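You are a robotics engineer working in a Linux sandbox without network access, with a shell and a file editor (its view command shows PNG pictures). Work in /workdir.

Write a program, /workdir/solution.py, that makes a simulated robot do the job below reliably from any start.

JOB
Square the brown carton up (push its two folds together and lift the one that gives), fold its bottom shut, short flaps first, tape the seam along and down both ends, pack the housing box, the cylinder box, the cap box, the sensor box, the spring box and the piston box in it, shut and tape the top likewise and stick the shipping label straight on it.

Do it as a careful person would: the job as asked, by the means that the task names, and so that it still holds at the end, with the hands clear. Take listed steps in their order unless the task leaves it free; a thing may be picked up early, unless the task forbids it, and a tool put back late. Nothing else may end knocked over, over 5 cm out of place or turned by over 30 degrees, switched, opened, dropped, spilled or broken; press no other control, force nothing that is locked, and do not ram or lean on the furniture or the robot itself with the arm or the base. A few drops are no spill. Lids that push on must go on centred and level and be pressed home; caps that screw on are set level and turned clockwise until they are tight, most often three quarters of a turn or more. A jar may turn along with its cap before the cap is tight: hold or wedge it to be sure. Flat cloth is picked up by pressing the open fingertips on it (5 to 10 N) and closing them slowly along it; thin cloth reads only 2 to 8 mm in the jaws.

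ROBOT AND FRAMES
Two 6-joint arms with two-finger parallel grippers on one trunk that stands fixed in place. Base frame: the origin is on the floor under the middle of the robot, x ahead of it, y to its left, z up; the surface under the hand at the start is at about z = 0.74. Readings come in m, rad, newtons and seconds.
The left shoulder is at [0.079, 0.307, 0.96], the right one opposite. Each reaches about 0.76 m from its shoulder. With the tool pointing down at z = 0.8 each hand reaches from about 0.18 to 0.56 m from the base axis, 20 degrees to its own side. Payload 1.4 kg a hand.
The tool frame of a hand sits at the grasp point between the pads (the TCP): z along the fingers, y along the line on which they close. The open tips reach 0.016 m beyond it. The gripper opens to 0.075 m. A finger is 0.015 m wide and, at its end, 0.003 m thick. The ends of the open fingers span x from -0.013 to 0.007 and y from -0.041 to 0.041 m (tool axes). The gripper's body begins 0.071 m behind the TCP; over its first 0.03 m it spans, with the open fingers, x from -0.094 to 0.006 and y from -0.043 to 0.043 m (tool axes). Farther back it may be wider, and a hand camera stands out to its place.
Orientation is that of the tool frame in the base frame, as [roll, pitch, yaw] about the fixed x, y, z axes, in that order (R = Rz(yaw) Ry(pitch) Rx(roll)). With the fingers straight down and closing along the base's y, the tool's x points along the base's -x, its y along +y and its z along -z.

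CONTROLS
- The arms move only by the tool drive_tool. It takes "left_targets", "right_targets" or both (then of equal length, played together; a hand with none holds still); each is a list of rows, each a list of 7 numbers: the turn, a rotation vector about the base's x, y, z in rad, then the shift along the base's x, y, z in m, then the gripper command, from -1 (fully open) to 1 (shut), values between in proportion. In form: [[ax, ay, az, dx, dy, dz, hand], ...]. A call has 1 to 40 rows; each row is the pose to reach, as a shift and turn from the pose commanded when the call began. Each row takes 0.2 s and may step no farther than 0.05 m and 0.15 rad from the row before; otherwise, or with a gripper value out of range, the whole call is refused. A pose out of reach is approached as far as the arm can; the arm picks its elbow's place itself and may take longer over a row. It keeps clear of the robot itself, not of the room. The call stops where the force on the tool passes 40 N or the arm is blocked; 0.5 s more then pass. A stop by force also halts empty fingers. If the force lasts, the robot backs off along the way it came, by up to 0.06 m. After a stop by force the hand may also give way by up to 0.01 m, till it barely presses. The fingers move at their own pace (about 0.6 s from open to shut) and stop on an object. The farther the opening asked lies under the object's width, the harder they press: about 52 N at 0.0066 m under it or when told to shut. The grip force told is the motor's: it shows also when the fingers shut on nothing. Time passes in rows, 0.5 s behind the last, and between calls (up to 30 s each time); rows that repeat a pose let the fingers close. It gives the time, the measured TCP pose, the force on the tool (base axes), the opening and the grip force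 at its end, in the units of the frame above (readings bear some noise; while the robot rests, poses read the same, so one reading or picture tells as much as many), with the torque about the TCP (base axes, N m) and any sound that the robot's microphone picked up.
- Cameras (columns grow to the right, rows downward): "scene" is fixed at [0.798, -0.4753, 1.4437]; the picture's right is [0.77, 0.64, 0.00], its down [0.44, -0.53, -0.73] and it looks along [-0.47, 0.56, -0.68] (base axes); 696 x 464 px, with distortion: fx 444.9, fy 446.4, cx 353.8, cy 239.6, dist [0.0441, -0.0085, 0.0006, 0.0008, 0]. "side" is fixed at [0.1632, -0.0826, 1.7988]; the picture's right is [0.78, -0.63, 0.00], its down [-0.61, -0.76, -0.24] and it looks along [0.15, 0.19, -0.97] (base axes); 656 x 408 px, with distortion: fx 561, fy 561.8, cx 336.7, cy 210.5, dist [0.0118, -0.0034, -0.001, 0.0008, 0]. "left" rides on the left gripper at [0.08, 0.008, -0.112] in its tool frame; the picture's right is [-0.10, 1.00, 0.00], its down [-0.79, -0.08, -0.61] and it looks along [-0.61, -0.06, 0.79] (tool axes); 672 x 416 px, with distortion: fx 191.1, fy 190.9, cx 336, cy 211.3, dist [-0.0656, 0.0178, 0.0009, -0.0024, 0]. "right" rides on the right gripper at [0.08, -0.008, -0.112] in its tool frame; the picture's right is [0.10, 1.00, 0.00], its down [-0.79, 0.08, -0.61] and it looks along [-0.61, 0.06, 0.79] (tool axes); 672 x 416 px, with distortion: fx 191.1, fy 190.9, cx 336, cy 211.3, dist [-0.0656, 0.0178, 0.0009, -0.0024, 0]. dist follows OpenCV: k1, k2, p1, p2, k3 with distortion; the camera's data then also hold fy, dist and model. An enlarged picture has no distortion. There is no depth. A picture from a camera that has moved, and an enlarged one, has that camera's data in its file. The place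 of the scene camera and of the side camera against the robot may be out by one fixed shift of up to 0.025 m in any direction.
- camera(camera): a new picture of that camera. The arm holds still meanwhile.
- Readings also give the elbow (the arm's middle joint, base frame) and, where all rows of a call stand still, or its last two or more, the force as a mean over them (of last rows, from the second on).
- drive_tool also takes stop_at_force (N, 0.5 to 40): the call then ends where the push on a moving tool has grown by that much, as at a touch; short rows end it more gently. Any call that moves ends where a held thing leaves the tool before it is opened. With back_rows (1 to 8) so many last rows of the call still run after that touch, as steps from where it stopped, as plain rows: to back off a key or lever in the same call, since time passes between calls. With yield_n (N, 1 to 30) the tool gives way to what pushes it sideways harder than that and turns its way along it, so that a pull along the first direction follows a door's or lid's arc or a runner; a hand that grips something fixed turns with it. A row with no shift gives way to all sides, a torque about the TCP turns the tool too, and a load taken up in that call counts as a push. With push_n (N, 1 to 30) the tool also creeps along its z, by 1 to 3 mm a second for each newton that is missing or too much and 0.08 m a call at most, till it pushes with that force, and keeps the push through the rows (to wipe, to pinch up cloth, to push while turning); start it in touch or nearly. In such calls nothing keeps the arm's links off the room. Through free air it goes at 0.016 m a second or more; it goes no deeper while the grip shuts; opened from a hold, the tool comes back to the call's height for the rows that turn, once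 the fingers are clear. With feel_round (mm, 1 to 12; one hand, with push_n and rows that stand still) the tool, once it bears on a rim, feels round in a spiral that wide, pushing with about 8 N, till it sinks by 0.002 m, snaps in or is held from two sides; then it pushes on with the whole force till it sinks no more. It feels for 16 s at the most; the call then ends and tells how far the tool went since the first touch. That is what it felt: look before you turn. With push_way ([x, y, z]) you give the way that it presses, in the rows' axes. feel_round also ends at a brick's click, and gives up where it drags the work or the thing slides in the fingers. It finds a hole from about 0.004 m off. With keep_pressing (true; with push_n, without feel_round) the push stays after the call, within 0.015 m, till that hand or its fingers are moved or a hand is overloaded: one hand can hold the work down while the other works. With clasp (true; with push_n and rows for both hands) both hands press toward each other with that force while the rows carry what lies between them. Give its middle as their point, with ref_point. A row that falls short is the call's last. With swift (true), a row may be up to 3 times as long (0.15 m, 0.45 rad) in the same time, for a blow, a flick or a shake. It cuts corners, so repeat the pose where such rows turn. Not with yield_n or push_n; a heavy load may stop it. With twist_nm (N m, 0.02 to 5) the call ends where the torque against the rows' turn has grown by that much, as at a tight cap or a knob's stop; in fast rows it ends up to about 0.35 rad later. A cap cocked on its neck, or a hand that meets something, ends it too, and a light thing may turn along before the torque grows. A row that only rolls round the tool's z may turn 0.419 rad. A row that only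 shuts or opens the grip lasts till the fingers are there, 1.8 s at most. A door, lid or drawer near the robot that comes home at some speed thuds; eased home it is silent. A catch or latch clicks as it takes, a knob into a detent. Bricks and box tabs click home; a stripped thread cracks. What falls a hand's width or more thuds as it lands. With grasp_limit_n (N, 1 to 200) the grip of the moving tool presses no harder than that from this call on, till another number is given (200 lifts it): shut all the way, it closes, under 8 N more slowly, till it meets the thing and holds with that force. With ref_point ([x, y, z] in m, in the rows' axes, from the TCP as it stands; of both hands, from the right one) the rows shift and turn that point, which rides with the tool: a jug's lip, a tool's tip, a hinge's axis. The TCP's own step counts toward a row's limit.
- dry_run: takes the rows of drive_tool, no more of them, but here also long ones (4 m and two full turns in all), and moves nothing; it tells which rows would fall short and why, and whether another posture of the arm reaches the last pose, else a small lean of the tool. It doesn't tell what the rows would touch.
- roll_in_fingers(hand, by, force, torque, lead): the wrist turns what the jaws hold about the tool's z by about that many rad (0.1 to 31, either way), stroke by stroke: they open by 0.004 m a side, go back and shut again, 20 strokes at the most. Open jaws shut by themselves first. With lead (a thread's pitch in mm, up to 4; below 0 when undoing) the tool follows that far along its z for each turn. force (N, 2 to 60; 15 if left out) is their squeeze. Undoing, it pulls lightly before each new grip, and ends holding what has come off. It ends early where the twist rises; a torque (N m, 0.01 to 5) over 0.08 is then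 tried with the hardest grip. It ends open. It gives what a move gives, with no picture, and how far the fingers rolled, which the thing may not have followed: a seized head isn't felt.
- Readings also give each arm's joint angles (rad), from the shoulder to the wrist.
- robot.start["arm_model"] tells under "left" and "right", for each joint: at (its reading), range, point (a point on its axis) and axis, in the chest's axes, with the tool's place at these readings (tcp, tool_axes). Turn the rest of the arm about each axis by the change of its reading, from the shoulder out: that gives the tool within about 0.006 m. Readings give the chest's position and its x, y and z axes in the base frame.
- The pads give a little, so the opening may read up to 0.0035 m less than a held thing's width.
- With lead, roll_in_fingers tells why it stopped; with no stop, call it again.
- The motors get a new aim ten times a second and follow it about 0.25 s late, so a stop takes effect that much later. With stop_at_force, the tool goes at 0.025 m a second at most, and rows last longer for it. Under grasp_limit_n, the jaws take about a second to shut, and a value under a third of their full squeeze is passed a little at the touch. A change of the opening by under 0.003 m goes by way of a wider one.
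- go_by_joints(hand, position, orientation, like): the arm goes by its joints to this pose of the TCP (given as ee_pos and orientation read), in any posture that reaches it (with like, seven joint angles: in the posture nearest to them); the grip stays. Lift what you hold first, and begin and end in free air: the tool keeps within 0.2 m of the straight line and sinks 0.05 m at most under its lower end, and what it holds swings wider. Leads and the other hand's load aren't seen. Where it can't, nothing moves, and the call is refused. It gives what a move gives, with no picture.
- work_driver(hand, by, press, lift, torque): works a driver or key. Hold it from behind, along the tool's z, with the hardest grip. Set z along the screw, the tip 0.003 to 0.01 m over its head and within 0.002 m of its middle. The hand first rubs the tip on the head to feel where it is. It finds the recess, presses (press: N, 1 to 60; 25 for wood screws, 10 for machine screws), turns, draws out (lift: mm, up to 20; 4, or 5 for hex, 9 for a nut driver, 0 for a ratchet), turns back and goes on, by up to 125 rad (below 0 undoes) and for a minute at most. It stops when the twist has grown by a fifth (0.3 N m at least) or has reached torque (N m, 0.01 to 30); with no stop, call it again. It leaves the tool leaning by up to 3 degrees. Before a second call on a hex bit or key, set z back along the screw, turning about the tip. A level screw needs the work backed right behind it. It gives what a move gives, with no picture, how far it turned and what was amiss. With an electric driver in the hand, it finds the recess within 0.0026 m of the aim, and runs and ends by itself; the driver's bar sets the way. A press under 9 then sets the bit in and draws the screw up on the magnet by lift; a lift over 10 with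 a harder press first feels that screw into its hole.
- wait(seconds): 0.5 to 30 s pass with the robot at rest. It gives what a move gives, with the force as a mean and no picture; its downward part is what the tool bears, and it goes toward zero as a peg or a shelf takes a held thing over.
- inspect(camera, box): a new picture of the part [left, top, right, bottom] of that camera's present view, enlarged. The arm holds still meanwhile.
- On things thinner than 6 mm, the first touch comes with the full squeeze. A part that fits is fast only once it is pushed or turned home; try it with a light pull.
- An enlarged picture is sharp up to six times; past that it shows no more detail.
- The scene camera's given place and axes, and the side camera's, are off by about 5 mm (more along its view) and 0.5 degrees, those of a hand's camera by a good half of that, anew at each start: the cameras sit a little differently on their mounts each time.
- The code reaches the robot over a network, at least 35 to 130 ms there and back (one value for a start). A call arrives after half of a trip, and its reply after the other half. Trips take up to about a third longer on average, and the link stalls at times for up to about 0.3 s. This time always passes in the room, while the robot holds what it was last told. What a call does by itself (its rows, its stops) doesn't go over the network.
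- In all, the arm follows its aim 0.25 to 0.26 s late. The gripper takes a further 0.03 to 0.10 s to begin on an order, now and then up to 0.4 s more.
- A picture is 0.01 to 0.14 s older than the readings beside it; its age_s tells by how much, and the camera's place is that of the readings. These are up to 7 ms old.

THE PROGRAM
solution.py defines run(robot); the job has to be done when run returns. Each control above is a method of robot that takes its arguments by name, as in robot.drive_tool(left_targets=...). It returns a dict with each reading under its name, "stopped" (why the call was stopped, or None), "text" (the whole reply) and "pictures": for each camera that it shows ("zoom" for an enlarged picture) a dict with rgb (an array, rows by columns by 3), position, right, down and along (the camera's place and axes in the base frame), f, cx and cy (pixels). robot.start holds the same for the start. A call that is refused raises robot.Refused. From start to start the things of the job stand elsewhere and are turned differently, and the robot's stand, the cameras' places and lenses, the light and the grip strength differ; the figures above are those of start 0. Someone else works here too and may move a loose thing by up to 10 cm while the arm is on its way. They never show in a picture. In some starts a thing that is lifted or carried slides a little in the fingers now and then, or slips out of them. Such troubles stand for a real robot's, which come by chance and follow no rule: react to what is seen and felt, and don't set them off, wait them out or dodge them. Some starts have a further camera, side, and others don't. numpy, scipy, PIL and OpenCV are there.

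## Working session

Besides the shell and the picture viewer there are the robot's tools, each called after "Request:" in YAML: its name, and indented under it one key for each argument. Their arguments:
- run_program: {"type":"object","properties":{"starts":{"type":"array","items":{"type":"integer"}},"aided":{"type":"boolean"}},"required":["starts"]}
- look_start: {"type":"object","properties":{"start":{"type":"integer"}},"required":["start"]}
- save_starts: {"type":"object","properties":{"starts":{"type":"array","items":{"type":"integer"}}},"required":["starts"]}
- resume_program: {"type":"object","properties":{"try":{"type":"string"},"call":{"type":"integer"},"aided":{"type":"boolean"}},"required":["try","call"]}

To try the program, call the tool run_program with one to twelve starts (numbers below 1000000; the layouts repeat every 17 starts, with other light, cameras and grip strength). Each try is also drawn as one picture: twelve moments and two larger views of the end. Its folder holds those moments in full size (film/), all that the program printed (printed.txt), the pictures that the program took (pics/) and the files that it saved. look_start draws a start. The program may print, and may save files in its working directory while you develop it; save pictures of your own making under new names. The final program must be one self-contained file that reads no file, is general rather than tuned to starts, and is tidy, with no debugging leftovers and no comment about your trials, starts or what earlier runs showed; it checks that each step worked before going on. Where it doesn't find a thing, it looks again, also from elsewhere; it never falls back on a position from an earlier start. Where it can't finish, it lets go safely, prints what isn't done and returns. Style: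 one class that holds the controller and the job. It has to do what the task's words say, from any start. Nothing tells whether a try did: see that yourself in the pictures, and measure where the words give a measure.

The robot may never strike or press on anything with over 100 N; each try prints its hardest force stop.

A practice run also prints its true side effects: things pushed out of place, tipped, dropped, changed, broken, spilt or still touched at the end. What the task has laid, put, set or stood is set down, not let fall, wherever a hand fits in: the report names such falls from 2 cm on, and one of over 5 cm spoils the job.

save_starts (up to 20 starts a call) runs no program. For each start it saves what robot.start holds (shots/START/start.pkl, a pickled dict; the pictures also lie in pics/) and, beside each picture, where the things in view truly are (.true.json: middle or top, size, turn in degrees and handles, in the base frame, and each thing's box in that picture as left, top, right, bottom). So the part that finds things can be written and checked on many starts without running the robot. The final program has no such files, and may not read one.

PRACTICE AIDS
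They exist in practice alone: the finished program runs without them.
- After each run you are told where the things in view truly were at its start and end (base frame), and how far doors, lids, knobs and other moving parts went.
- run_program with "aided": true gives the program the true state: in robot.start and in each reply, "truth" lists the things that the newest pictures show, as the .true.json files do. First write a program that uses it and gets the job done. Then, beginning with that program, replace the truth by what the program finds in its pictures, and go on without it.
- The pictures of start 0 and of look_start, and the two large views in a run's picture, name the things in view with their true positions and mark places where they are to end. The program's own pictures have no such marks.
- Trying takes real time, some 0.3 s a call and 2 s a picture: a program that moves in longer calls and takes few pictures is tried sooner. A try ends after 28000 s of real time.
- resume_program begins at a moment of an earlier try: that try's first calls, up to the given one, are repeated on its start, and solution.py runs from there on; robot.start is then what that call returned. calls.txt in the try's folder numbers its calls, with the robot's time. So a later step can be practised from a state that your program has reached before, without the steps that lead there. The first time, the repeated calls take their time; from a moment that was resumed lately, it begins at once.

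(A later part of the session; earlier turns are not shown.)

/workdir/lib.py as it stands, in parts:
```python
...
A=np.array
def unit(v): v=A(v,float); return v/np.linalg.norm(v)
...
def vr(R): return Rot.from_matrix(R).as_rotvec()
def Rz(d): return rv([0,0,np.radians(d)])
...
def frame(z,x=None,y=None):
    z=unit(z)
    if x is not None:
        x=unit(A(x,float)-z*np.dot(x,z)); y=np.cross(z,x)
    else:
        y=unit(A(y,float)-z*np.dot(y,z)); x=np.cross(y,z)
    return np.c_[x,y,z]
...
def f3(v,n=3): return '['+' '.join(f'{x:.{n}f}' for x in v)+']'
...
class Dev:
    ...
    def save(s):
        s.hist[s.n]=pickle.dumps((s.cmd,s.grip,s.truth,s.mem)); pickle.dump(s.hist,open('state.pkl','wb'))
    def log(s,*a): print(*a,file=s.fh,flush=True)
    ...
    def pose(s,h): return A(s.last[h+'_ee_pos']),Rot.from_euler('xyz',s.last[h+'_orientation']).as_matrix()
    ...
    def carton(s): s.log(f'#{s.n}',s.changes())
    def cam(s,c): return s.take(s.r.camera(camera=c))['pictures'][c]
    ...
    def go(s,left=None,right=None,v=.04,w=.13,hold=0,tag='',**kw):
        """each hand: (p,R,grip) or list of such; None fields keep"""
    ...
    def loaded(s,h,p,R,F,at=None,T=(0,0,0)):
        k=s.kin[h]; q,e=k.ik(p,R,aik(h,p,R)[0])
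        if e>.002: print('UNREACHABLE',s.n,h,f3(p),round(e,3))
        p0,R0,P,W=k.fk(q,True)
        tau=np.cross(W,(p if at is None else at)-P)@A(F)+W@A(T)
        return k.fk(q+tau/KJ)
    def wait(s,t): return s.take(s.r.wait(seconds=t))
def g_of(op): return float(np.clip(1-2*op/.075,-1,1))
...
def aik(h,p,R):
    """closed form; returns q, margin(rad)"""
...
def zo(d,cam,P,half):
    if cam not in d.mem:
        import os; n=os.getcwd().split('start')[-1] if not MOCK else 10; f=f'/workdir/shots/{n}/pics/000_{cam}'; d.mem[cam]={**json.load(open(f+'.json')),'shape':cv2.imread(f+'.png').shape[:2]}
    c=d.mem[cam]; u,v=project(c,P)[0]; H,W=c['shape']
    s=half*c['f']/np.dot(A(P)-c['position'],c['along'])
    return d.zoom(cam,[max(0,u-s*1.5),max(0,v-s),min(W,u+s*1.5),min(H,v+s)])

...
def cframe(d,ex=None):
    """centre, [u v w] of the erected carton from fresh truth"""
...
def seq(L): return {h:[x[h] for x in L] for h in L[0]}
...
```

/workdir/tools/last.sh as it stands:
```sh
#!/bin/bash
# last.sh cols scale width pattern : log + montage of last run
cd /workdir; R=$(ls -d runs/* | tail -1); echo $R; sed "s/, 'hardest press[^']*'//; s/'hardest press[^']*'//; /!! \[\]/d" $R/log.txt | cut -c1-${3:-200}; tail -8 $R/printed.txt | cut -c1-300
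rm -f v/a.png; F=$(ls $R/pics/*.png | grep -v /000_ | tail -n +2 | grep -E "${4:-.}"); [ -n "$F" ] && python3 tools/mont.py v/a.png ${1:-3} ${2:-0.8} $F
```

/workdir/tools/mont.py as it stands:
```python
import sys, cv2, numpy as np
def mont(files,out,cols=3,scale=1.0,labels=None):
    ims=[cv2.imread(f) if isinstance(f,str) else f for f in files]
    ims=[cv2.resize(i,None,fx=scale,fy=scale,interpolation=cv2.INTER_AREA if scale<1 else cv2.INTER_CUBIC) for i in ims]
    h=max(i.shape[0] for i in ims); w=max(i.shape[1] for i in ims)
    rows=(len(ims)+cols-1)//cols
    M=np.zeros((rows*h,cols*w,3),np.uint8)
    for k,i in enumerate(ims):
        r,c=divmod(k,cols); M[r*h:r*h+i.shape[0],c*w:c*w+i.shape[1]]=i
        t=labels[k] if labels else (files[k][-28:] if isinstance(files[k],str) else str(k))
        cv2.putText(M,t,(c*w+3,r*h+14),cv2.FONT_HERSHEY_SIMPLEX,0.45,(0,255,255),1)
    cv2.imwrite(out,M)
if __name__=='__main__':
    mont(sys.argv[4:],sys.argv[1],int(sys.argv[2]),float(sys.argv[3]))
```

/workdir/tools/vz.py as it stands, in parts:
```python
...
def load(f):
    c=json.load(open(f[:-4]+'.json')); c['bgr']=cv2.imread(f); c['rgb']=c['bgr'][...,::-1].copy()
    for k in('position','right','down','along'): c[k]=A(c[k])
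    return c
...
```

Request:
resume_program:
  try: "036_start10"
  call: 168
  aided: true

```text
start 10: the program ran to its end; ended at 352 s after 24 calls; force stops 0; side effects: none; picture: runs/037_start10/film.png
truly, at the start (base frame, m): brown carton middle [0.342, 0.166, 0.742], turned -91.0 degrees; housing box middle [0.381, 0.54, 0.763], turned -89.0 degrees; brown carton inside top [0.303, 0.167, 0.818], turned -91.0 degrees; cylinder box middle [0.379, 0.41, 0.765], turned -94.0 degrees; cap box middle [0.301, 0.542, 0.766], turned -92.0 degrees; sensor box middle [0.299, 0.412, 0.761], turned -88.0 degrees; spring box middle [0.228, 0.543, 0.762], turned -87.0 degrees; piston box middle [0.226, 0.413, 0.763], turned -93.0 degrees; shipping label middle [0.48, -0.303, 0.815], turned -110.0 degrees; brown carton back bottom flap middle [0.255, 0.018, 0.751], turned to 0.0 degrees (shut 90.0, open 0.0); brown carton back wall middle [0.339, 0.016, 0.751], turned to 178.0 degrees (shut 90.0, open 0.0); brown carton front bottom flap middle [0.259, 0.168, 0.742], turned to 0.1 degrees (shut 90.0, open 0.0); brown carton back top flap middle [0.423, 0.014, 0.751], turned to 0.0 degrees (shut 90.0, open 0.0); brown carton left bottom flap middle [0.263, 0.203, 0.748], turned to 0.0 degrees (shut 90.0, open 0.0); brown carton left wall middle [0.343, 0.201, 0.748], turned to 2.0 degrees (shut 90.0, open 0.0); brown carton front top flap middle [0.426, 0.164, 0.742], turned to 0.1 degrees (shut 90.0, open 0.0)
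truly, at the end (base frame, m): brown carton middle [0.387, -0.12, 0.895], turned -70.0 degrees; housing box middle [0.381, 0.541, 0.763], turned -89.0 degrees; brown carton inside top [0.424, -0.106, 0.819], turned -70.0 degrees; cylinder box middle [0.379, 0.415, 0.765], turned -93.0 degrees; cap box middle [0.301, 0.542, 0.766], turned -92.0 degrees; sensor box middle [0.299, 0.412, 0.761], turned -88.0 degrees; spring box middle [0.228, 0.544, 0.762], turned -87.0 degrees; piston box middle [0.226, 0.414, 0.763], turned -93.0 degrees; shipping label middle [0.48, -0.303, 0.815], turned -110.0 degrees; brown carton left wall middle [0.348, -0.017, 0.818], turned to 88.4 degrees (shut 90.0, open 0.0); brown carton right wall middle [0.426, -0.227, 0.819], turned to 88.4 degrees (shut 90.0, open 0.0); brown carton left top flap middle [0.274, -0.045, 0.818], turned to 1.4 degrees (shut 90.0, open 0.0); brown carton left bottom flap middle [0.399, -0.039, 0.82], turned to 92.3 degrees (shut 90.0, open 0.0); brown carton right top flap middle [0.351, -0.253, 0.819], turned to 1.5 degrees (shut 90.0, open 0.0); brown carton right bottom flap middle [0.451, -0.176, 0.818], turned to 91.0 degrees (shut 90.0, open 0.0); brown carton front top flap middle [0.308, -0.149, 0.896], turned to -0.3 degrees (shut 90.0, open 0.0)
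truly, parts that move: brown carton back bottom flap turns from 90 (shut) to 0 (open) degrees: 0 at the start, 0 to 90.1 on the way, 90.1 at the end; brown carton back wall turns from 90 (shut) to 0 (open) degrees: 178 at the start, 91.6 to 178 on the way, 91.6 at the end; brown carton front bottom flap turns from 90 (shut) to 0 (open) degrees: 0.1 at the start, 0.1 to 90.5 on the way, 90.4 at the end; brown carton back top flap turns from 90 (shut) to 0 (open) degrees: 0 at the start, 0 to 0 on the way, 0 at the end; brown carton left bottom flap turns from 90 (shut) to 0 (open) degrees: 0 at the start, 0 to 95.3 on the way, 92.3 at the end; brown carton left wall turns from 90 (shut) to 0 (open) degrees: 2 at the start, 2 to 88.4 on the way, 88.4 at the end; brown carton front top flap turns from 90 (shut) to 0 (open) degrees: 0.1 at the start, -0.5 to 0.1 on the way, -0.3 at the end; brown carton left top flap turns from 90 (shut) to 0 (open) degrees: 1.3 at the start, 1.3 to 1.4 on the way, 1.4 at the end
```

```bash
cd /workdir && tools/last.sh 4 0.45 160 zoom
```

```text
runs/037_start10
  cframe 7 [416 -110 861] u [0.36 -0.93 -0.00] w [-0.00 0.00 -1.00]
#169  L[330 250 951] e[1 -1 1] F[1 0 0] R[276 -304 775] e[-7 8 -8] F[1 0 -2] op21.7 rbf=92 rw=88.4 gun[301 -346 779]y-77t4
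#170  R[272 -308 766] e[-5 -3 1] F[0 0 -1] op21.7 gun[298 -348 770]y-76t2
#171  R[276 -306 764] e[-1 -1 0] F[0 0 -1] gun[297 -349 769]y-76t0
#172  R[273 -307 913] e[-4 -1 -1] F[2 0 -3] 
#173  L[335 15 818] e[0 -1 3] F[1 1 3] R[442 -256 828] e[1 2 13] F[-2 0 5] 
#174  L[344 -7 822] e[-5 11 -8] F[-2 4 0] R[429 -236 816] e[5 -8 -2] F[1 -3 -1] carton[345 -135 861]y-68t90 lbf=94.4 rbf=91.9 rtf=1.3
#176  L[343 -6 847] e[-5 11 -13] F[-1 2 -2] R[429 -235 842] e[4 -7 -6] F[2 -2 -1] carton[357 -128 893]y-68t103 lbf=94.1 rbf=91.8
  cframe 7 [427 -102 876] u [0.37 -0.93 0.00] w [-0.21 -0.08 -0.97]
#178  L[343 -6 877] e[-5 11 -14] F[0 2 -2] R[430 -234 874] e[5 -6 -5] F[2 -1 -2] carton[382 -118 929]y-68t126 lbf=93.8 rbf=91.7
  cframe 8 [440 -96 884] u [0.37 -0.93 0.00] w [-0.54 -0.22 -0.81]
#180  L[342 -5 895] e[-6 12 -15] F[-1 3 -2] R[429 -234 894] e[4 -6 -5] F[0 -2 -1] carton[437 -97 900]y-70t173 lbf=93.4 ltf=1.4 rbf=91.5 rtf=1.5
  cframe 9 [429 -101 824] u [0.35 -0.94 -0.00] w [-0.93 -0.34 0.11]
#182  L[342 -5 914] e[-6 11 -15] F[-1 2 -2] R[429 -234 912] e[4 -6 -6] F[1 -1 -1] carton[440 -96 901]y-70t159 fbf=90.4 lbf=93.1 rbf=91.4
  cframe 9 [416 -107 829] u [0.35 -0.94 0.00] w [-0.88 -0.32 0.35]
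#184  L[346 -13 951] e[-1 2 -3] F[0 0 -1] R[425 -230 938] e[-1 -3 -6] F[0 -1 -2] carton[386 -120 895]y-70t180 lbf=92.8 rbf=91.3
  cframe 9 [387 -121 818] u [0.35 -0.94 0.01] w [-0.94 -0.35 -0.00]
#186  L[348 -17 915] e[0 -1 5] F[0 -1 1] R[426 -226 911] e[1 2 12] F[1 0 5] carton[387 -120 895]y-70t180 rbf=91.2
  cframe 8 [387 -121 818] u [0.35 -0.94 0.01] w [-0.94 -0.35 0.00]
#188  L[361 -31 913] e[12 -14 32] F[0 0 5] R[429 -219 908] e[4 9 40] F[-2 -3 12] lbf=92.5 rbf=91.1
  cframe 8 [387 -121 818] u [0.35 -0.94 0.01] w [-0.94 -0.35 0.00]
#190  L[331 22 873] e[0 -3 8] F[1 -1 2] R[442 -264 868] e[-3 4 3] F[1 0 0] lbf=92.3 rbf=91
#191  L[323 43 981] e[-1 -1 -3] F[2 0 -2] R[451 -283 986] e[-1 2 1] F[-4 2 -1] 
  cframe 8 [387 -121 818] u [0.35 -0.94 0.01] w [-0.94 -0.35 0.00]
```

View /workdir/v/a.png

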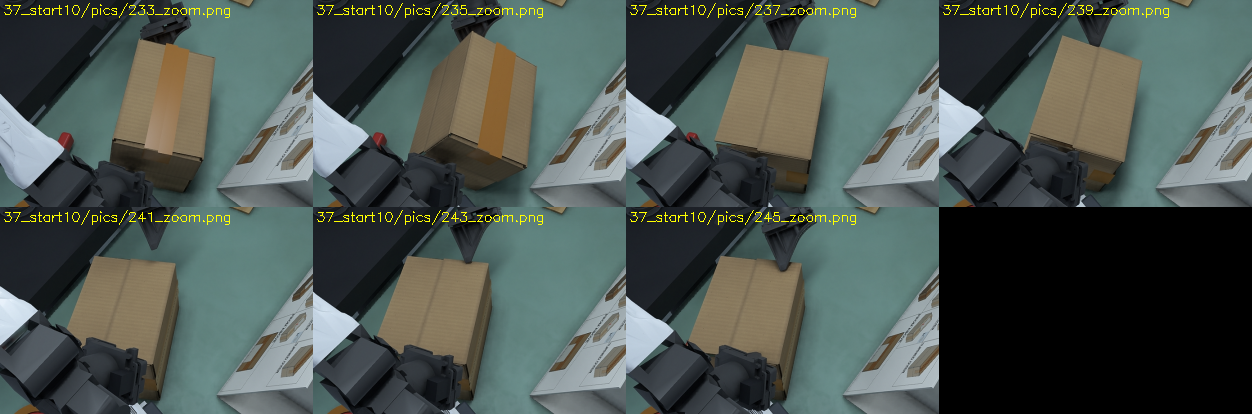

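```bash
cd /workdir
cat >> lib.py <<'EOF'
def roll(d,c,u,a,ha,hz,G,P,F,look=True):
    """c centre of bounding box, a roll direction, half sizes; G,P (a,z) rel. to c"""
    v=np.cross(Z,u)
    def K(m,gap,F):
        o={}
        for h,s in(('right',-1),('left',1)):
            n=s*u; R=frame(np.sin(.7)*n-np.cos(.7)*Z+.45*v,x=-v); at=m-n*(.1135+gap)
            o[h]=(*d.loaded(h,at-R@A([.007,0,.016])-.002*n,R,F*n+(.45*Z if F else 0),at),1)
        return o
    def rep():
        c1,C=cframe(d,(c,np.eye(3)))
        d.log('   tips',*[f3(C.T@(d.pose(h)[0]+d.pose(h)[1]@A([.007,0,.016])-c1)*1e3,0) for h in('left','right')])
        if look: zo(d,'scene',c,.2)
    m=c+P[0]*a+P[1]*Z; e=c+P[1]*a+(-P[0]+ha-hz)*Z; top=(m+e)/2; top[2]=c[2]-hz+np.hypot(ha-P[0],hz+P[1])+.012
    up=m.copy(); up[2]=.94
    d.go(**seq([K(up,.03,0),K(m,.02,0)]),v=.03)
    d.go(**K(m,0,F),v=.005,hold=2); d.cam('scene'); rep()
    for p in((m+top)/2,top,e): d.go(**K(p,0,F),v=.005,hold=3); rep()
    up=e.copy(); up[2]=max(.94,e[2]+.02)
    d.go(**K(e,.02,0),v=.01); d.go(**K(up,.04,0)); return cframe(d,(c,np.eye(3)))
EOF
cat > solution.py <<'EOF'
import sys; sys.path.insert(0,'/workdir')
from lib import *
def run(robot):
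    d=Dev(robot,(37,172)); d.cam('scene')
    c,C=cframe(d,([.416,-.108,.861],Rz(-68))); u=unit(C[:,0]*[1,1,0]); v=np.cross(Z,u)
    c,C=roll(d,c-.0357*Z,u,v,.078,.0847,None,(-.055,.05),5)
    if not lib.MOCK: u=unit(C[:,0]*[1,1,0]); v=np.cross(Z,u); c=c+.0357*C[:,2]
    roll(d,c,u,v,.0847,.078,None,(-.03,.012),5)
    d.save()
import lib
EOF
python3 tools/mock.py 37 172
```

```text
mock done
```

Request:
resume_program:
  try: "037_start10"
  call: 172
  aided: true

```text
start 10: the program ran to its end; ended at 364 s after 25 calls; force stops 0; side effects: none; picture: runs/038_start10/film.png
truly, at the start (base frame, m): brown carton middle [0.342, 0.166, 0.742], turned -91.0 degrees; housing box middle [0.381, 0.54, 0.763], turned -89.0 degrees; brown carton inside top [0.303, 0.167, 0.818], turned -91.0 degrees; cylinder box middle [0.379, 0.41, 0.765], turned -94.0 degrees; cap box middle [0.301, 0.542, 0.766], turned -92.0 degrees; sensor box middle [0.299, 0.412, 0.761], turned -88.0 degrees; spring box middle [0.228, 0.543, 0.762], turned -87.0 degrees; piston box middle [0.226, 0.413, 0.763], turned -93.0 degrees; shipping label middle [0.48, -0.303, 0.815], turned -110.0 degrees; brown carton back bottom flap middle [0.255, 0.018, 0.751], turned to 0.0 degrees (shut 90.0, open 0.0); brown carton back wall middle [0.339, 0.016, 0.751], turned to 178.0 degrees (shut 90.0, open 0.0); brown carton front bottom flap middle [0.259, 0.168, 0.742], turned to 0.1 degrees (shut 90.0, open 0.0); brown carton back top flap middle [0.423, 0.014, 0.751], turned to 0.0 degrees (shut 90.0, open 0.0); brown carton left bottom flap middle [0.263, 0.203, 0.748], turned to 0.0 degrees (shut 90.0, open 0.0); brown carton left wall middle [0.343, 0.201, 0.748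], turned to 2.0 degrees (shut 90.0, open 0.0); brown carton front top flap middle [0.426, 0.164, 0.742], turned to 0.1 degrees (shut 90.0, open 0.0)
truly, at the end (base frame, m): brown carton middle [0.476, -0.087, 0.787], turned -73.0 degrees; housing box middle [0.381, 0.541, 0.763], turned -89.0 degrees; brown carton inside top [0.402, -0.109, 0.748], turned -73.0 degrees; cylinder box middle [0.379, 0.415, 0.765], turned -93.0 degrees; cap box middle [0.301, 0.542, 0.766], turned -92.0 degrees; sensor box middle [0.299, 0.412, 0.761], turned -88.0 degrees; spring box middle [0.228, 0.544, 0.762], turned -87.0 degrees; piston box middle [0.226, 0.414, 0.763], turned -93.0 degrees; shipping label middle [0.48, -0.303, 0.815], turned -110.0 degrees; brown carton left top flap middle [0.371, -0.004, 0.867], turned to 1.3 degrees (shut 90.0, open 0.0); brown carton right top flap middle [0.435, -0.217, 0.867], turned to 1.5 degrees (shut 90.0, open 0.0); brown carton left wall middle [0.37, -0.004, 0.788], turned to 88.4 degrees (shut 90.0, open 0.0); brown carton right wall middle [0.435, -0.218, 0.788], turned to 88.4 degrees (shut 90.0, open 0.0); label feeder middle [0.504, -0.312, 0.777], turned -110.0 degrees; brown carton front top flap middle [0.476, -0.086, 0.871], turned to -0.5 degrees (shut 90.0, open 0.0); brown carton back top flap middle [0.33, -0.134, 0.872], turned to 1.2 degrees (shut 90.0, open 0.0)
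truly, parts that move: brown carton back bottom flap turns from 90 (shut) to 0 (open) degrees: 0 at the start, 0 to 90.1 on the way, 90.1 at the end; brown carton back wall turns from 90 (shut) to 0 (open) degrees: 178 at the start, 91.6 to 178 on the way, 91.6 at the end; brown carton front bottom flap turns from 90 (shut) to 0 (open) degrees: 0.1 at the start, 0.1 to 90.5 on the way, 90.4 at the end; brown carton back top flap turns from 90 (shut) to 0 (open) degrees: 0 at the start, 0 to 1.2 on the way, 1.2 at the end; brown carton left bottom flap turns from 90 (shut) to 0 (open) degrees: 0 at the start, 0 to 94.6 on the way, 91.1 at the end; brown carton left wall turns from 90 (shut) to 0 (open) degrees: 2 at the start, 2 to 88.4 on the way, 88.4 at the end; brown carton front top flap turns from 90 (shut) to 0 (open) degrees: 0.1 at the start, -0.5 to 0.1 on the way, -0.5 at the end; brown carton left top flap turns from 90 (shut) to 0 (open) degrees: 1.3 at the start, 1.2 to 15 on the way, 1.3 at the end
```

```bash
cd /workdir && tools/last.sh 4 0.4 130 zoom | grep -v "^#"; cat > solution.py <<'EOF'
import sys; sys.path.insert(0,'/workdir')
from lib import *
def run(robot):
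    d=Dev(robot,(12,48)); d.cmd['left']=d.pose('left'); d.cam('scene')
    c,C=cframe(d,([.34,.16,.818],Rz(-91))); u=unit(C[:,0]*[1,1,0]); v=np.cross(Z,u)
    c,C=roll(d,c,u,v,.1205,.078,None,(-.06,-.003),4)
    d.save()
EOF
python3 tools/mock.py 12 48; cp v/a.png v/b.png
```

```text
runs/038_start10
  cframe 7 [417 -109 861] u [0.37 -0.93 0.00] w [-0.00 -0.00 -1.00]
  cframe 8 [420 -108 861] u [0.38 -0.92 0.00] w [0.00 -0.00 -1.00]
   tips [-109 55 -28] [111 61 -18]
  cframe 8 [438 -99 879] u [0.40 -0.92 0.05] w [-0.17 -0.12 -0.98]
   tips [-109 56 -27] [111 61 -18]
  cframe 8 [414 -108 882] u [0.40 -0.92 0.00] w [-0.85 -0.37 -0.37]
   tips [-110 57 -24] [111 62 -20]
  cframe 8 [442 -95 822] u [0.37 -0.93 -0.03] w [-0.93 -0.37 -0.00]
   tips [-109 56 -22] [112 62 -20]
  cframe 8 [441 -97 818] u [0.38 -0.92 0.01] w [-0.92 -0.38 -0.00]
  cframe 8 [442 -97 818] u [0.38 -0.93 0.01] w [-0.93 -0.38 -0.00]
   tips [-107 26 66] [109 15 69]
  cframe 8 [443 -95 829] u [0.39 -0.92 0.00] w [-0.88 -0.37 0.29]
   tips [-107 25 67] [109 16 70]
  cframe 9 [385 -107 801] u [0.38 -0.92 -0.13] w [0.04 -0.12 0.99]
   tips [-104 9 96] [102 8 113]
  cframe 8 [402 -110 788] u [0.29 -0.96 0.00] w [0.00 0.00 1.00]
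   tips [-96 8 93] [104 21 85]
  cframe 7 [403 -111 787] u [0.30 -0.96 -0.00] w [0.00 -0.00 1.00]
mock done
```

View /workdir/v/b.png

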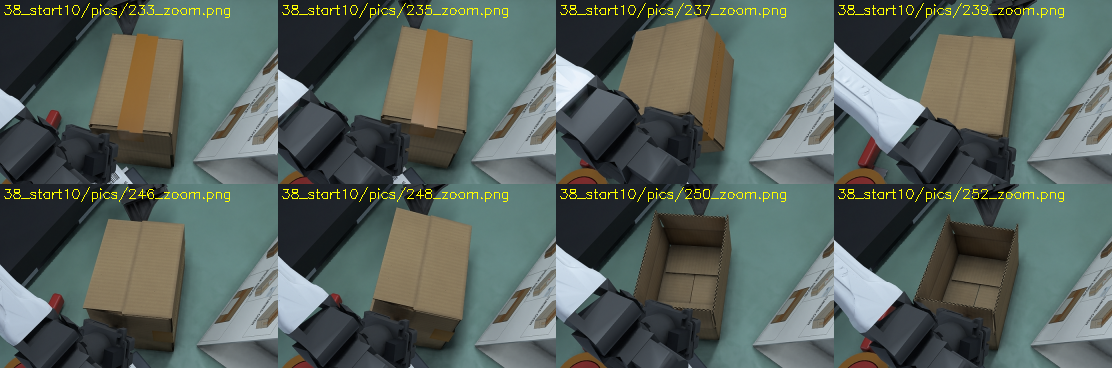

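Request:
resume_program:
  try: "012_start10"
  call: 48
  aided: true

```text
start 10: the program ran to its end; ended at 85 s after 13 calls; force stops 0; side effects: none; picture: runs/039_start10/film.png
truly, at the start (base frame, m): brown carton middle [0.342, 0.166, 0.742], turned -91.0 degrees; housing box middle [0.381, 0.54, 0.763], turned -89.0 degrees; brown carton inside top [0.303, 0.167, 0.818], turned -91.0 degrees; cylinder box middle [0.379, 0.41, 0.765], turned -94.0 degrees; cap box middle [0.301, 0.542, 0.766], turned -92.0 degrees; sensor box middle [0.299, 0.412, 0.761], turned -88.0 degrees; spring box middle [0.228, 0.543, 0.762], turned -87.0 degrees; piston box middle [0.226, 0.413, 0.763], turned -93.0 degrees; shipping label middle [0.48, -0.303, 0.815], turned -110.0 degrees; brown carton back bottom flap middle [0.255, 0.018, 0.751], turned to 0.0 degrees (shut 90.0, open 0.0); brown carton back wall middle [0.339, 0.016, 0.751], turned to 178.0 degrees (shut 90.0, open 0.0); brown carton front bottom flap middle [0.259, 0.168, 0.742], turned to 0.1 degrees (shut 90.0, open 0.0); brown carton back top flap middle [0.423, 0.014, 0.751], turned to 0.0 degrees (shut 90.0, open 0.0); brown carton left bottom flap middle [0.263, 0.203, 0.748], turned to 0.0 degrees (shut 90.0, open 0.0); brown carton left wall middle [0.343, 0.201, 0.748], turned to 2.0 degrees (shut 90.0, open 0.0); brown carton front top flap middle [0.426, 0.164, 0.742], turned to 0.1 degrees (shut 90.0, open 0.0)
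truly, at the end (base frame, m): brown carton middle [0.214, 0.231, 0.861], turned -76.0 degrees; housing box middle [0.381, 0.541, 0.763], turned -89.0 degrees; brown carton inside top [0.289, 0.25, 0.901], turned -76.0 degrees; cylinder box middle [0.379, 0.415, 0.765], turned -93.0 degrees; cap box middle [0.301, 0.542, 0.766], turned -92.0 degrees; sensor box middle [0.299, 0.412, 0.761], turned -88.0 degrees; spring box middle [0.228, 0.544, 0.762], turned -87.0 degrees; piston box middle [0.226, 0.414, 0.763], turned -93.0 degrees; shipping label middle [0.48, -0.303, 0.815], turned -110.0 degrees; brown carton right bottom flap middle [0.316, 0.108, 0.941], turned to 1.4 degrees (shut 90.0, open 0.0); brown carton left bottom flap middle [0.263, 0.323, 0.941], turned to 1.5 degrees (shut 90.0, open 0.0); brown carton right wall middle [0.316, 0.107, 0.861], turned to 63.1 degrees (shut 90.0, open 0.0); brown carton left wall middle [0.263, 0.324, 0.861], turned to 63.1 degrees (shut 90.0, open 0.0); brown carton back bottom flap middle [0.365, 0.199, 0.945], turned to -0.9 degrees (shut 90.0, open 0.0); brown carton front bottom flap middle [0.214, 0.231, 0.945], turned to 0.1 degrees (shut 90.0, open 0.0); brown carton back wall middle [0.364, 0.199, 0.861], turned to 116.9 degrees (shut 90.0, open 0.0)
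truly, parts that move: brown carton back bottom flap turns from 90 (shut) to 0 (open) degrees: 0 at the start, -0.9 to 0.1 on the way, -0.9 at the end; brown carton back wall turns from 90 (shut) to 0 (open) degrees: 178 at the start, 45 to 178 on the way, 116.9 at the end; brown carton front bottom flap turns from 90 (shut) to 0 (open) degrees: 0.1 at the start, 0.1 to 0.1 on the way, 0.1 at the end; brown carton back top flap turns from 90 (shut) to 0 (open) degrees: 0 at the start, 0 to 0.1 on the way, 0.1 at the end; brown carton left bottom flap turns from 90 (shut) to 0 (open) degrees: 0 at the start, 0 to 6.3 on the way, 1.5 at the end; brown carton left wall turns from 90 (shut) to 0 (open) degrees: 2 at the start, 2 to 135 on the way, 63.1 at the end; brown carton front top flap turns from 90 (shut) to 0 (open) degrees: 0.1 at the start, 0.1 to 0.1 on the way, 0.1 at the end; brown carton left top flap turns from 90 (shut) to 0 (open) degrees: 0 at the start, 0 to 1.4 on the way, 1.2 at the end
```

```bash
cd /workdir
tools/last.sh 4 0.4 150 zoom
```

```text
runs/039_start10
  cframe 7 [337 197 819] u [-0.05 -1.00 -0.00] w [1.00 -0.05 0.00]
#50  L[284 349 829] e[-1 3 0] F[-1 1 2] R[270 54 831] e[1 1 2] F[0 0 2] 
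#51  L[284 326 831] e[9 17 -5] F[0 5 -1] R[272 76 836] e[-2 -19 -17] F[-1 -6 1] carton[340 200 742]y-95t0 lbf=4.6 lw=88.5 rbf=3.5 rw=88.5
  cframe 8 [340 198 819] u [-0.08 -1.00 -0.01] w [1.00 -0.08 0.00]
   tips [-112 2 -65] [115 -5 -58]
#54  L[297 324 895] e[6 14 -8] F[0 4 -1] R[285 74 894] e[-2 -18 -24] F[0 -3 -2] carton[319 202 787]y-95t21 lw=88.7 rw=88.7
  cframe 8 [346 197 858] u [-0.09 -1.00 -0.02] w [0.93 -0.07 -0.36]
   tips [-112 1 -63] [115 -5 -56]
#56  L[308 321 961] e[3 12 -8] F[0 3 0] R[299 81 968] e[0 -9 -13] F[0 -2 0] carton[214 208 861]y-90t90 kw=93.9 lbf=6.3 lw=86.1 rbf=8.1 rw=86.1
  cframe 8 [290 203 861] u [-0.02 -1.00 0.00] w [-0.00 -0.00 -1.00]
   tips [-107 -14 -87] [110 -12 -94]
#58  L[334 314 938] e[0 6 -3] F[0 0 0] R[328 88 960] e[0 -1 5] F[-1 -2 1] carton[215 233 861]y-75t90 kbf=0.9 kw=119 lbf=1.9 lw=61.1 rbf=3.4 rw=61.1
  cframe 8 [290 215 861] u [0.09 -1.00 0.00] w [0.00 0.00 -1.00]
   tips [-83 -52 -64] [118 -28 -86]
#60  L[340 343 934] e[-2 -1 0] F[0 -2 -1] R[326 52 934] e[0 2 -1] F[2 3 1] carton[214 231 861]y-76t90 kw=117 lbf=1.5 lw=63.1 rbf=1.4 rw=63.1
#61  L[342 363 954] e[-1 0 0] F[-3 -3 0] R[325 32 956] e[0 1 1] F[2 2 0] 
  cframe 8 [289 215 861] u [0.10 -1.00 -0.00] w [0.00 0.00 -1.00]
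```

View /workdir/v/a.png

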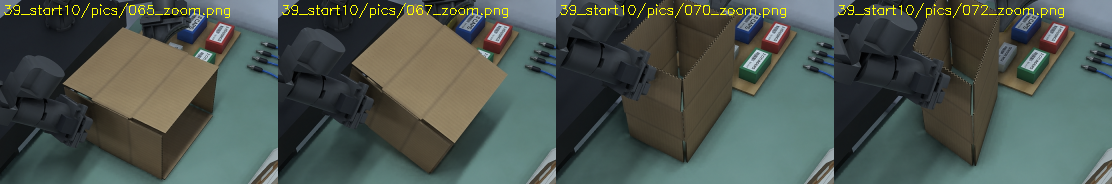

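```bash
cd /workdir
grep -v import runs/019_start10/solution.py runs/020_start10/solution.py -h
```

```text
def run(robot):
    d=Dev(robot,(17,69)); d.cmd['left']=d.pose('left')
    c,C=cframe(d)
    def G(c,a,z,g):
        u=Rz(a)[:,0]; c=A([*c[:2],z])
        return dict(right=(c+.1117*u,about(u,30)@frame(-Z,y=-u),g),left=(c-.1117*u,about(u,10)@frame(-Z,y=-u),g))
    d.go(**seq([G(c,-51,1.012,0),G(c,-51,.965,0),G(c,-51,.965,1)]),v=.02,hold=3,tag='pinch')
    c1=A([.39,.02,0])
    d.go(**seq([G(c,-51,.97,1),G(c1,-72,.97,1),G(c1,-72,.965,1)]),v=.015)
    d.go(**G(c1,-72,.965,0),hold=3); d.go(**G(c1,-72,1.01,0))
    c,C=cframe(d,([.39,.02,.86],Rz(288)@Rx(180))); u=unit(C[:,0]*[1,1,0])
    def P(t):
        o={}; r=np.interp(t,[30,110],[.062,.04]); t=np.radians(t)
        for h,s in(('left',u),('right',-u)):
            p=c-.11*s+.042*Z+r*(np.sin(t)*s+np.cos(t)*Z)+.006*(np.sin(t)*Z-np.cos(t)*s)
            o[h]=(*tipat(p,about(u,5)@frame(.57*s-.82*Z,x=-s)),g_of(.05))
        return o
    o=P(-25); d.go(**{h:[(x[0]+.05*Z,*x[1:]),x] for h,x in o.items()},v=.02)
    for t in(10,20,30,40,50,60): d.go(**P(t),hold=1,v=.01,tag=f'to{t}')
    t0=60
    for tm in(60,90,115,140):
        d.go(**seq([P(t) for t in list(range(t0,tm,10))+[tm]]),hold=2,v=.02,tag=f'to{tm}')
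        if tm>=100: d.cam('scene')
        t0=tm//3-15
        d.go(**seq([P(t) for t in range(tm,t0,-10)]),hold=2,v=.02,tag='back')
    d.cam('scene'); cframe(d,(c,C))
def run(robot):
    d=Dev(robot,(19,89))
    c,C=cframe(d); u=unit(C[:,0]*[1,1,0])
    def P(t,F=4):
        o={}; r=np.interp(t,[110,150],[.035,.05]); le=np.radians(np.interp(t,[110,150,175],[35,22,4])); t=np.radians(t)
        for h,s in(('left',u),('right',-u)):
            nr=np.sin(t)*Z-np.cos(t)*s
            p=c-.11*s+.042*Z+r*(np.sin(t)*s+np.cos(t)*Z)+.0035*nr
            R=frame(np.sin(le)*s-np.cos(le)*Z,x=-s)
            o[h]=(*d.loaded(h,p-R@A([.007,0,.016]),R,-F*nr,p),g_of(.05))
        return o
    for t in(120,130,140,150,160,170): d.go(**P(t),hold=1,v=.01,tag=f'to{t}')
    d.cam('side')
    d.go(**seq([P(t,0) for t in range(160,40,-10)]),hold=2,v=.02,tag='back')
    d.go(left=(d.pose('left')[0]+.06*Z-.08*u,),right=(d.pose('right')[0]+.06*Z+.08*u,))
    d.wait(20); d.carton()
    zo(d,'side',c+.05*Z,.14); zo(d,'scene',c+.05*Z,.12)
```

```bash
cd /workdir && tail -3 runs/038_start10/log.txt | cut -c1-80; cat > solution.py <<'EOF'
import sys; sys.path.insert(0,'/workdir')
from lib import *
def run(robot):
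    d=Dev(robot,(38,197)); d.cam('side')
    c,C=cframe(d,([.403,-.111,.787],Rz(-73))); u=unit(C[:,0]*[1,1,0])
    def P(t,F=3):
        o={}; r=np.interp(t,[30,110,150],[.06,.04,.05]); le=np.radians(np.interp(t,[110,150,175],[30,22,4])); t=np.radians(t)
        for h,s in(('left',u),('right',-u)):
            nr=np.sin(t)*Z-np.cos(t)*s
            p=c-.11*s+.042*Z+r*(np.sin(t)*s+np.cos(t)*Z)+.0035*nr
            R=frame(np.sin(le)*s-np.cos(le)*Z,x=-s)
            o[h]=(*d.loaded(h,p-R@A([.007,0,.016]),R,-F*nr,p),g_of(.05))
        return o
    o=P(-25,0); d.go(**{h:[(x[0]+.05*Z,*x[1:]),x] for h,x in o.items()},v=.02)
    def cyc(tag,t0,w):
        d.go(**seq([P(t) for t in range(t0,131,10)]),hold=1,v=.02,tag=tag)
        for _ in range(w): d.wait(30)
        d.go(**seq([P(t,0) for t in range(120,29,-10)]),hold=2,v=.02,tag='back')
    cyc('first',-10,0); cyc('2nd',40,0); cyc('3rd',40,0); cyc('60s',40,2)
    d.wait(20); d.carton(); d.cam('scene'); d.save()
EOF
python3 tools/mock.py 38 197
```

```text
#196  L[363 29 870] e[0 -1 2] F[1 -3 3] R[474 -241 870] e[-1 1 2] F[-6 2 0] cart
#197  L[353 48 951] e[-2 0 -2] F[0 1 -4] R[482 -259 948] e[-1 2 -6] F[-3 2 -2] 
  cframe 7 [403 -111 787] u [0.30 -0.96 -0.00] w [0.00 -0.00 1.00]
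#199 right row 9/17 margin 0 [-2 39 62 88 53 -79]
mock done
```

Request:
resume_program:
  try: "038_start10"
  call: 197
  aided: true

```text
start 10: the program ran to its end; ended at 476 s after 14 calls; force stops 0; side effects: none; picture: runs/040_start10/film.png
truly, at the start (base frame, m): brown carton middle [0.342, 0.166, 0.742], turned -91.0 degrees; housing box middle [0.381, 0.54, 0.763], turned -89.0 degrees; brown carton inside top [0.303, 0.167, 0.818], turned -91.0 degrees; cylinder box middle [0.379, 0.41, 0.765], turned -94.0 degrees; cap box middle [0.301, 0.542, 0.766], turned -92.0 degrees; sensor box middle [0.299, 0.412, 0.761], turned -88.0 degrees; spring box middle [0.228, 0.543, 0.762], turned -87.0 degrees; piston box middle [0.226, 0.413, 0.763], turned -93.0 degrees; shipping label middle [0.48, -0.303, 0.815], turned -110.0 degrees; brown carton back bottom flap middle [0.255, 0.018, 0.751], turned to 0.0 degrees (shut 90.0, open 0.0); brown carton back wall middle [0.339, 0.016, 0.751], turned to 178.0 degrees (shut 90.0, open 0.0); brown carton front bottom flap middle [0.259, 0.168, 0.742], turned to 0.1 degrees (shut 90.0, open 0.0); brown carton back top flap middle [0.423, 0.014, 0.751], turned to 0.0 degrees (shut 90.0, open 0.0); brown carton left bottom flap middle [0.263, 0.203, 0.748], turned to 0.0 degrees (shut 90.0, open 0.0); brown carton left wall middle [0.343, 0.201, 0.748], turned to 2.0 degrees (shut 90.0, open 0.0); brown carton front top flap middle [0.426, 0.164, 0.742], turned to 0.1 degrees (shut 90.0, open 0.0)
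truly, at the end (base frame, m): brown carton middle [0.474, -0.085, 0.787], turned -74.0 degrees; housing box middle [0.381, 0.541, 0.763], turned -89.0 degrees; brown carton inside top [0.4, -0.106, 0.748], turned -74.0 degrees; cylinder box middle [0.379, 0.415, 0.765], turned -93.0 degrees; cap box middle [0.301, 0.542, 0.766], turned -92.0 degrees; sensor box middle [0.299, 0.412, 0.761], turned -88.0 degrees; spring box middle [0.228, 0.544, 0.762], turned -87.0 degrees; piston box middle [0.226, 0.414, 0.763], turned -93.0 degrees; shipping label middle [0.48, -0.303, 0.815], turned -110.0 degrees; brown carton left top flap middle [0.381, -0.035, 0.839], turned to 75.0 degrees (shut 90.0, open 0.0); brown carton right top flap middle [0.42, -0.18, 0.84], turned to 73.8 degrees (shut 90.0, open 0.0); brown carton left wall middle [0.37, 0.0, 0.787], turned to 88.4 degrees (shut 90.0, open 0.0); brown carton right wall middle [0.431, -0.215, 0.787], turned to 88.4 degrees (shut 90.0, open 0.0); brown carton back top flap middle [0.328, -0.13, 0.871], turned to 1.1 degrees (shut 90.0, open 0.0); brown carton front top flap middle [0.475, -0.085, 0.871], turned to -0.4 degrees (shut 90.0, open 0.0); brown carton left bottom flap middle [0.382, -0.036, 0.746], turned to 89.8 degrees (shut 90.0, open 0.0)
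truly, parts that move: brown carton back bottom flap turns from 90 (shut) to 0 (open) degrees: 0 at the start, 0 to 90.1 on the way, 90.1 at the end; brown carton back wall turns from 90 (shut) to 0 (open) degrees: 178 at the start, 91.6 to 178 on the way, 91.6 at the end; brown carton front bottom flap turns from 90 (shut) to 0 (open) degrees: 0.1 at the start, 0.1 to 90.5 on the way, 90.4 at the end; brown carton back top flap turns from 90 (shut) to 0 (open) degrees: 0 at the start, 0 to 1.2 on the way, 1.1 at the end; brown carton left bottom flap turns from 90 (shut) to 0 (open) degrees: 0 at the start, 0 to 94.6 on the way, 89.8 at the end; brown carton left wall turns from 90 (shut) to 0 (open) degrees: 2 at the start, 2 to 88.4 on the way, 88.4 at the end; brown carton front top flap turns from 90 (shut) to 0 (open) degrees: 0.1 at the start, -0.5 to 0.1 on the way, -0.4 at the end; brown carton left top flap turns from 90 (shut) to 0 (open) degrees: 1.3 at the start, 1.2 to 124.6 on the way, 75 at the end
```

```bash
cd /workdir && tools/last.sh 4 0.4 190
```

```text
runs/040_start10
  cframe 7 [403 -111 787] u [0.30 -0.96 -0.00] w [0.00 -0.00 1.00]
#199  L[361 23 904] e[0 0 4] F[-2 2 1] R[444 -245 904] e[0 0 4] F[1 0 1] 
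#200 first L[385 -43 827] e[16 -22 21] F[-3 3 2] R[426 -179 827] e[1 14 12] F[-1 2 3] carton[477 -87 787]y-74t90 kw=91.6 lbf=90.7 ltf=121 rbf=90.3 rtf=116
#201 back L[377 -30 899] e[-1 0 -1] F[1 -3 0] R[426 -190 897] e[-2 2 -3] F[-1 1 -1] carton[475 -86 787]y-74t90 lbf=90.4 ltf=61.6 rtf=60
#202 2nd L[383 -41 826] e[14 -20 20] F[-1 1 3] R[428 -181 828] e[3 12 13] F[0 1 4] carton[476 -86 787]y-74t90 lbf=90.2 ltf=123 rbf=90.1 rtf=118
#203 back L[379 -32 900] e[1 -2 0] F[2 0 1] R[426 -190 898] e[-2 2 -3] F[0 0 -1] carton[475 -85 787]y-74t90 lbf=90 ltf=65.6 rtf=63.4
#204 3rd L[384 -41 827] e[14 -20 20] F[2 -4 2] R[428 -182 828] e[3 11 13] F[-1 1 3] ltf=123 rbf=90 rtf=119
#205 back L[378 -31 900] e[0 -1 -1] F[1 -3 0] R[426 -190 897] e[-2 2 -3] F[0 -1 0] carton[474 -85 787]y-74t90 ltf=68 rtf=65.8
#206 60s L[382 -40 826] e[13 -19 19] F[-1 0 3] R[429 -181 826] e[4 12 11] F[-2 0 3] carton[475 -85 787]y-74t90 ltf=124 rtf=122
#209 back L[377 -31 900] e[0 -2 -1] F[1 -2 0] R[425 -190 898] e[-2 2 -3] F[0 1 -1] carton[474 -85 787]y-74t90 ktf=1.1 lbf=89.8 ltf=75 rtf=73.8
#210 
```

```bash
cd /workdir
cat > solution.py <<'EOF'
import sys; sys.path.insert(0,'/workdir')
from lib import *
def run(robot):
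    d=Dev(robot); g=np.random.default_rng(1); out=[]
    def rnd(h,lo,hi):
        while 1:
            p=g.uniform(lo,hi); z=unit([g.normal(.3,.6),g.normal(.5 if h=='right' else -.5,.6),-g.uniform(.1,1.3)]); R=frame(z,x=g.normal(size=3))
            if aik(h,p,R)[1]>.15: return p,R
    def near(h,p,R,c):
        for _ in range(50):
            p1=p+unit(c-p+g.normal(size=3)*.05)*.18
            if all(aik(h,p+(p1-p)*t,R)[1]>.05 for t in(.3,.6,1)): return p1
    while len(out)<500:
        kind=len(out)%5
        a,b=('left','right') if g.random()<.6 else ('right','left'); s=1 if a=='left' else -1
        pa,Ra=rnd(a,[.2,min(0,s*.4),.8],[.5,max(0,s*.4),1.0]); pb,Rb=rnd(b,[.2,-.15,.8],[.5,.15,1.1])
        if np.linalg.norm(pa-pb)<.2 or s*(pa[1]-pb[1])<.12: continue
        p1=near(b,pb,Rb,pa if kind<3 else A([.1,s*.3,1.1]) if kind==3 else A([0,pb[1],pb[2]]))
        if p1 is None: continue
        row=lambda h,p,R:[*map(float,vr(R@d.cmd[h][1].T)),*map(float,p-d.cmd[h][0]),-1]
        P=[pb+(p1-pb)*t for t in np.linspace(0,1,31)]
        try: r=robot.dry_run(**{a+'_targets':[row(a,pa,Ra)]*31,b+'_targets':[row(b,p,Rb) for p in P]})
        except robot.Refused as e: print(e); break
        out.append((a,pa,Ra,b,P,Rb,r['text']))
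    pickle.dump(out,open('dry.pkl','wb'))
EOF
```

```text
(no output)
```

Request:
run_program:
  starts: [16]
  aided: true

```text
start 16: the program ran to its end; ended at 54 s after 500 calls; force stops 0; side effects: none; picture: runs/041_start16/film.png
truly, at the start (base frame, m): brown carton middle [0.367, 0.103, 0.742], turned -93.0 degrees; housing box middle [0.218, 0.363, 0.763], turned 96.0 degrees; brown carton inside top [0.328, 0.105, 0.818], turned -93.0 degrees; cylinder box middle [0.209, 0.492, 0.765], turned 91.0 degrees; cap box middle [0.298, 0.369, 0.766], turned 93.0 degrees; sensor box middle [0.288, 0.498, 0.761], turned 97.0 degrees; spring box middle [0.371, 0.374, 0.762], turned 98.0 degrees; piston box middle [0.361, 0.504, 0.763], turned 92.0 degrees; shipping label middle [0.454, -0.276, 0.815], turned -110.0 degrees; brown carton back bottom flap middle [0.275, -0.042, 0.751], turned to 0.0 degrees (shut 90.0, open 0.0); brown carton back wall middle [0.359, -0.047, 0.751], turned to 178.0 degrees (shut 90.0, open 0.0); brown carton front bottom flap middle [0.284, 0.107, 0.742], turned to 0.0 degrees (shut 90.0, open 0.0); brown carton left bottom flap middle [0.289, 0.142, 0.748], turned to 0.0 degrees (shut 90.0, open 0.0); order board middle [0.298, 0.437, 0.744], turned 94.0 degrees; brown carton left wall middle [0.369, 0.138, 0.748], turned to 2.0 degrees (shut 90.0, open 0.0); brown carton back top flap middle [0.443, -0.052, 0.751], turned to 0.0 degrees (shut 90.0, open 0.0)
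truly, at the end (base frame, m): brown carton middle [0.367, 0.103, 0.742], turned -93.0 degrees; housing box middle [0.218, 0.363, 0.763], turned 96.0 degrees; brown carton inside top [0.328, 0.105, 0.818], turned -93.0 degrees; cylinder box middle [0.209, 0.492, 0.765], turned 91.0 degrees; cap box middle [0.298, 0.369, 0.766], turned 93.0 degrees; sensor box middle [0.288, 0.498, 0.761], turned 97.0 degrees; spring box middle [0.371, 0.374, 0.762], turned 98.0 degrees; piston box middle [0.361, 0.504, 0.763], turned 92.0 degrees; shipping label middle [0.454, -0.276, 0.815], turned -110.0 degrees; brown carton back bottom flap middle [0.275, -0.042, 0.751], turned to 0.0 degrees (shut 90.0, open 0.0); brown carton back wall middle [0.359, -0.047, 0.751], turned to 178.0 degrees (shut 90.0, open 0.0); brown carton front bottom flap middle [0.284, 0.107, 0.742], turned to 0.0 degrees (shut 90.0, open 0.0); brown carton left bottom flap middle [0.289, 0.142, 0.748], turned to 0.0 degrees (shut 90.0, open 0.0); order board middle [0.298, 0.437, 0.744], turned 94.0 degrees; brown carton left wall middle [0.369, 0.138, 0.748], turned to 2.0 degrees (shut 90.0, open 0.0); brown carton back top flap middle [0.443, -0.052, 0.751], turned to 0.0 degrees (shut 90.0, open 0.0)
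truly, parts that move: brown carton back bottom flap turns from 90 (shut) to 0 (open) degrees: 0 at the start, 0 to 0 on the way, 0 at the end; brown carton back wall turns from 90 (shut) to 0 (open) degrees: 178 at the start, 178 to 178 on the way, 178 at the end; brown carton front bottom flap turns from 90 (shut) to 0 (open) degrees: 0 at the start, 0 to 0 on the way, 0 at the end; brown carton left bottom flap turns from 90 (shut) to 0 (open) degrees: 0 at the start, 0 to 0 on the way, 0 at the end; brown carton left wall turns from 90 (shut) to 0 (open) degrees: 2 at the start, 2 to 2 on the way, 2 at the end; brown carton back top flap turns from 90 (shut) to 0 (open) degrees: 0 at the start, 0 to 0 on the way, 0 at the end
```

```bash
cd /workdir && python3 - <<'EOF'
import pickle,glob,re,collections
o=pickle.load(open(glob.glob('runs/041*/dry.pkl')[0],'rb'))
for k in (0,1,3,4): print(o[k][-1][:520],'\n--')
print(collections.Counter(m for x in o for m in set(re.findall(r'would meet [a-z ]+',x[-1]))))
EOF
```

```text
every row is in reach 
--
left hand would fall short: row 1, 2, 3, 4, 5, 6, 7, 8, 9, 10, 11, 12, 13, 14, 15, 16, 17, 18, 19, 20, 21, 22, 23, 24, 25, 26, 27, 28, 29, 30, 31 (row 1: the arm would meet the robot's body; short by 0.018 m and 0.332 rad; no clear posture reaches the last pose from here; it does with the tool turned by [-0.052, 0.07, -0.244] rad about the base axes) 
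--
left hand would fall short: row 1, 2, 3, 4, 5, 6, 7, 8, 9, 10, 11, 12, 13, 14, 15, 16, 17, 18, 19, 20, 21, 22, 23 (row 1: the arm would meet the robot's body; short by 0.015 m and 0.454 rad; no clear posture reaches the last pose from here; it does with the tool turned by [-0.419, 0.314, 0.035] rad about the base axes) 
--
right hand would fall short: row 24, 25, 26, 27, 28, 29, 30, 31 (row 24: the arm would meet the robot's body; short by 0.008 m and 0.0 rad; no clear posture reaches the last pose from here) 
--
Counter({'would meet the robot': 93, 'would meet the other arm': 47})
```

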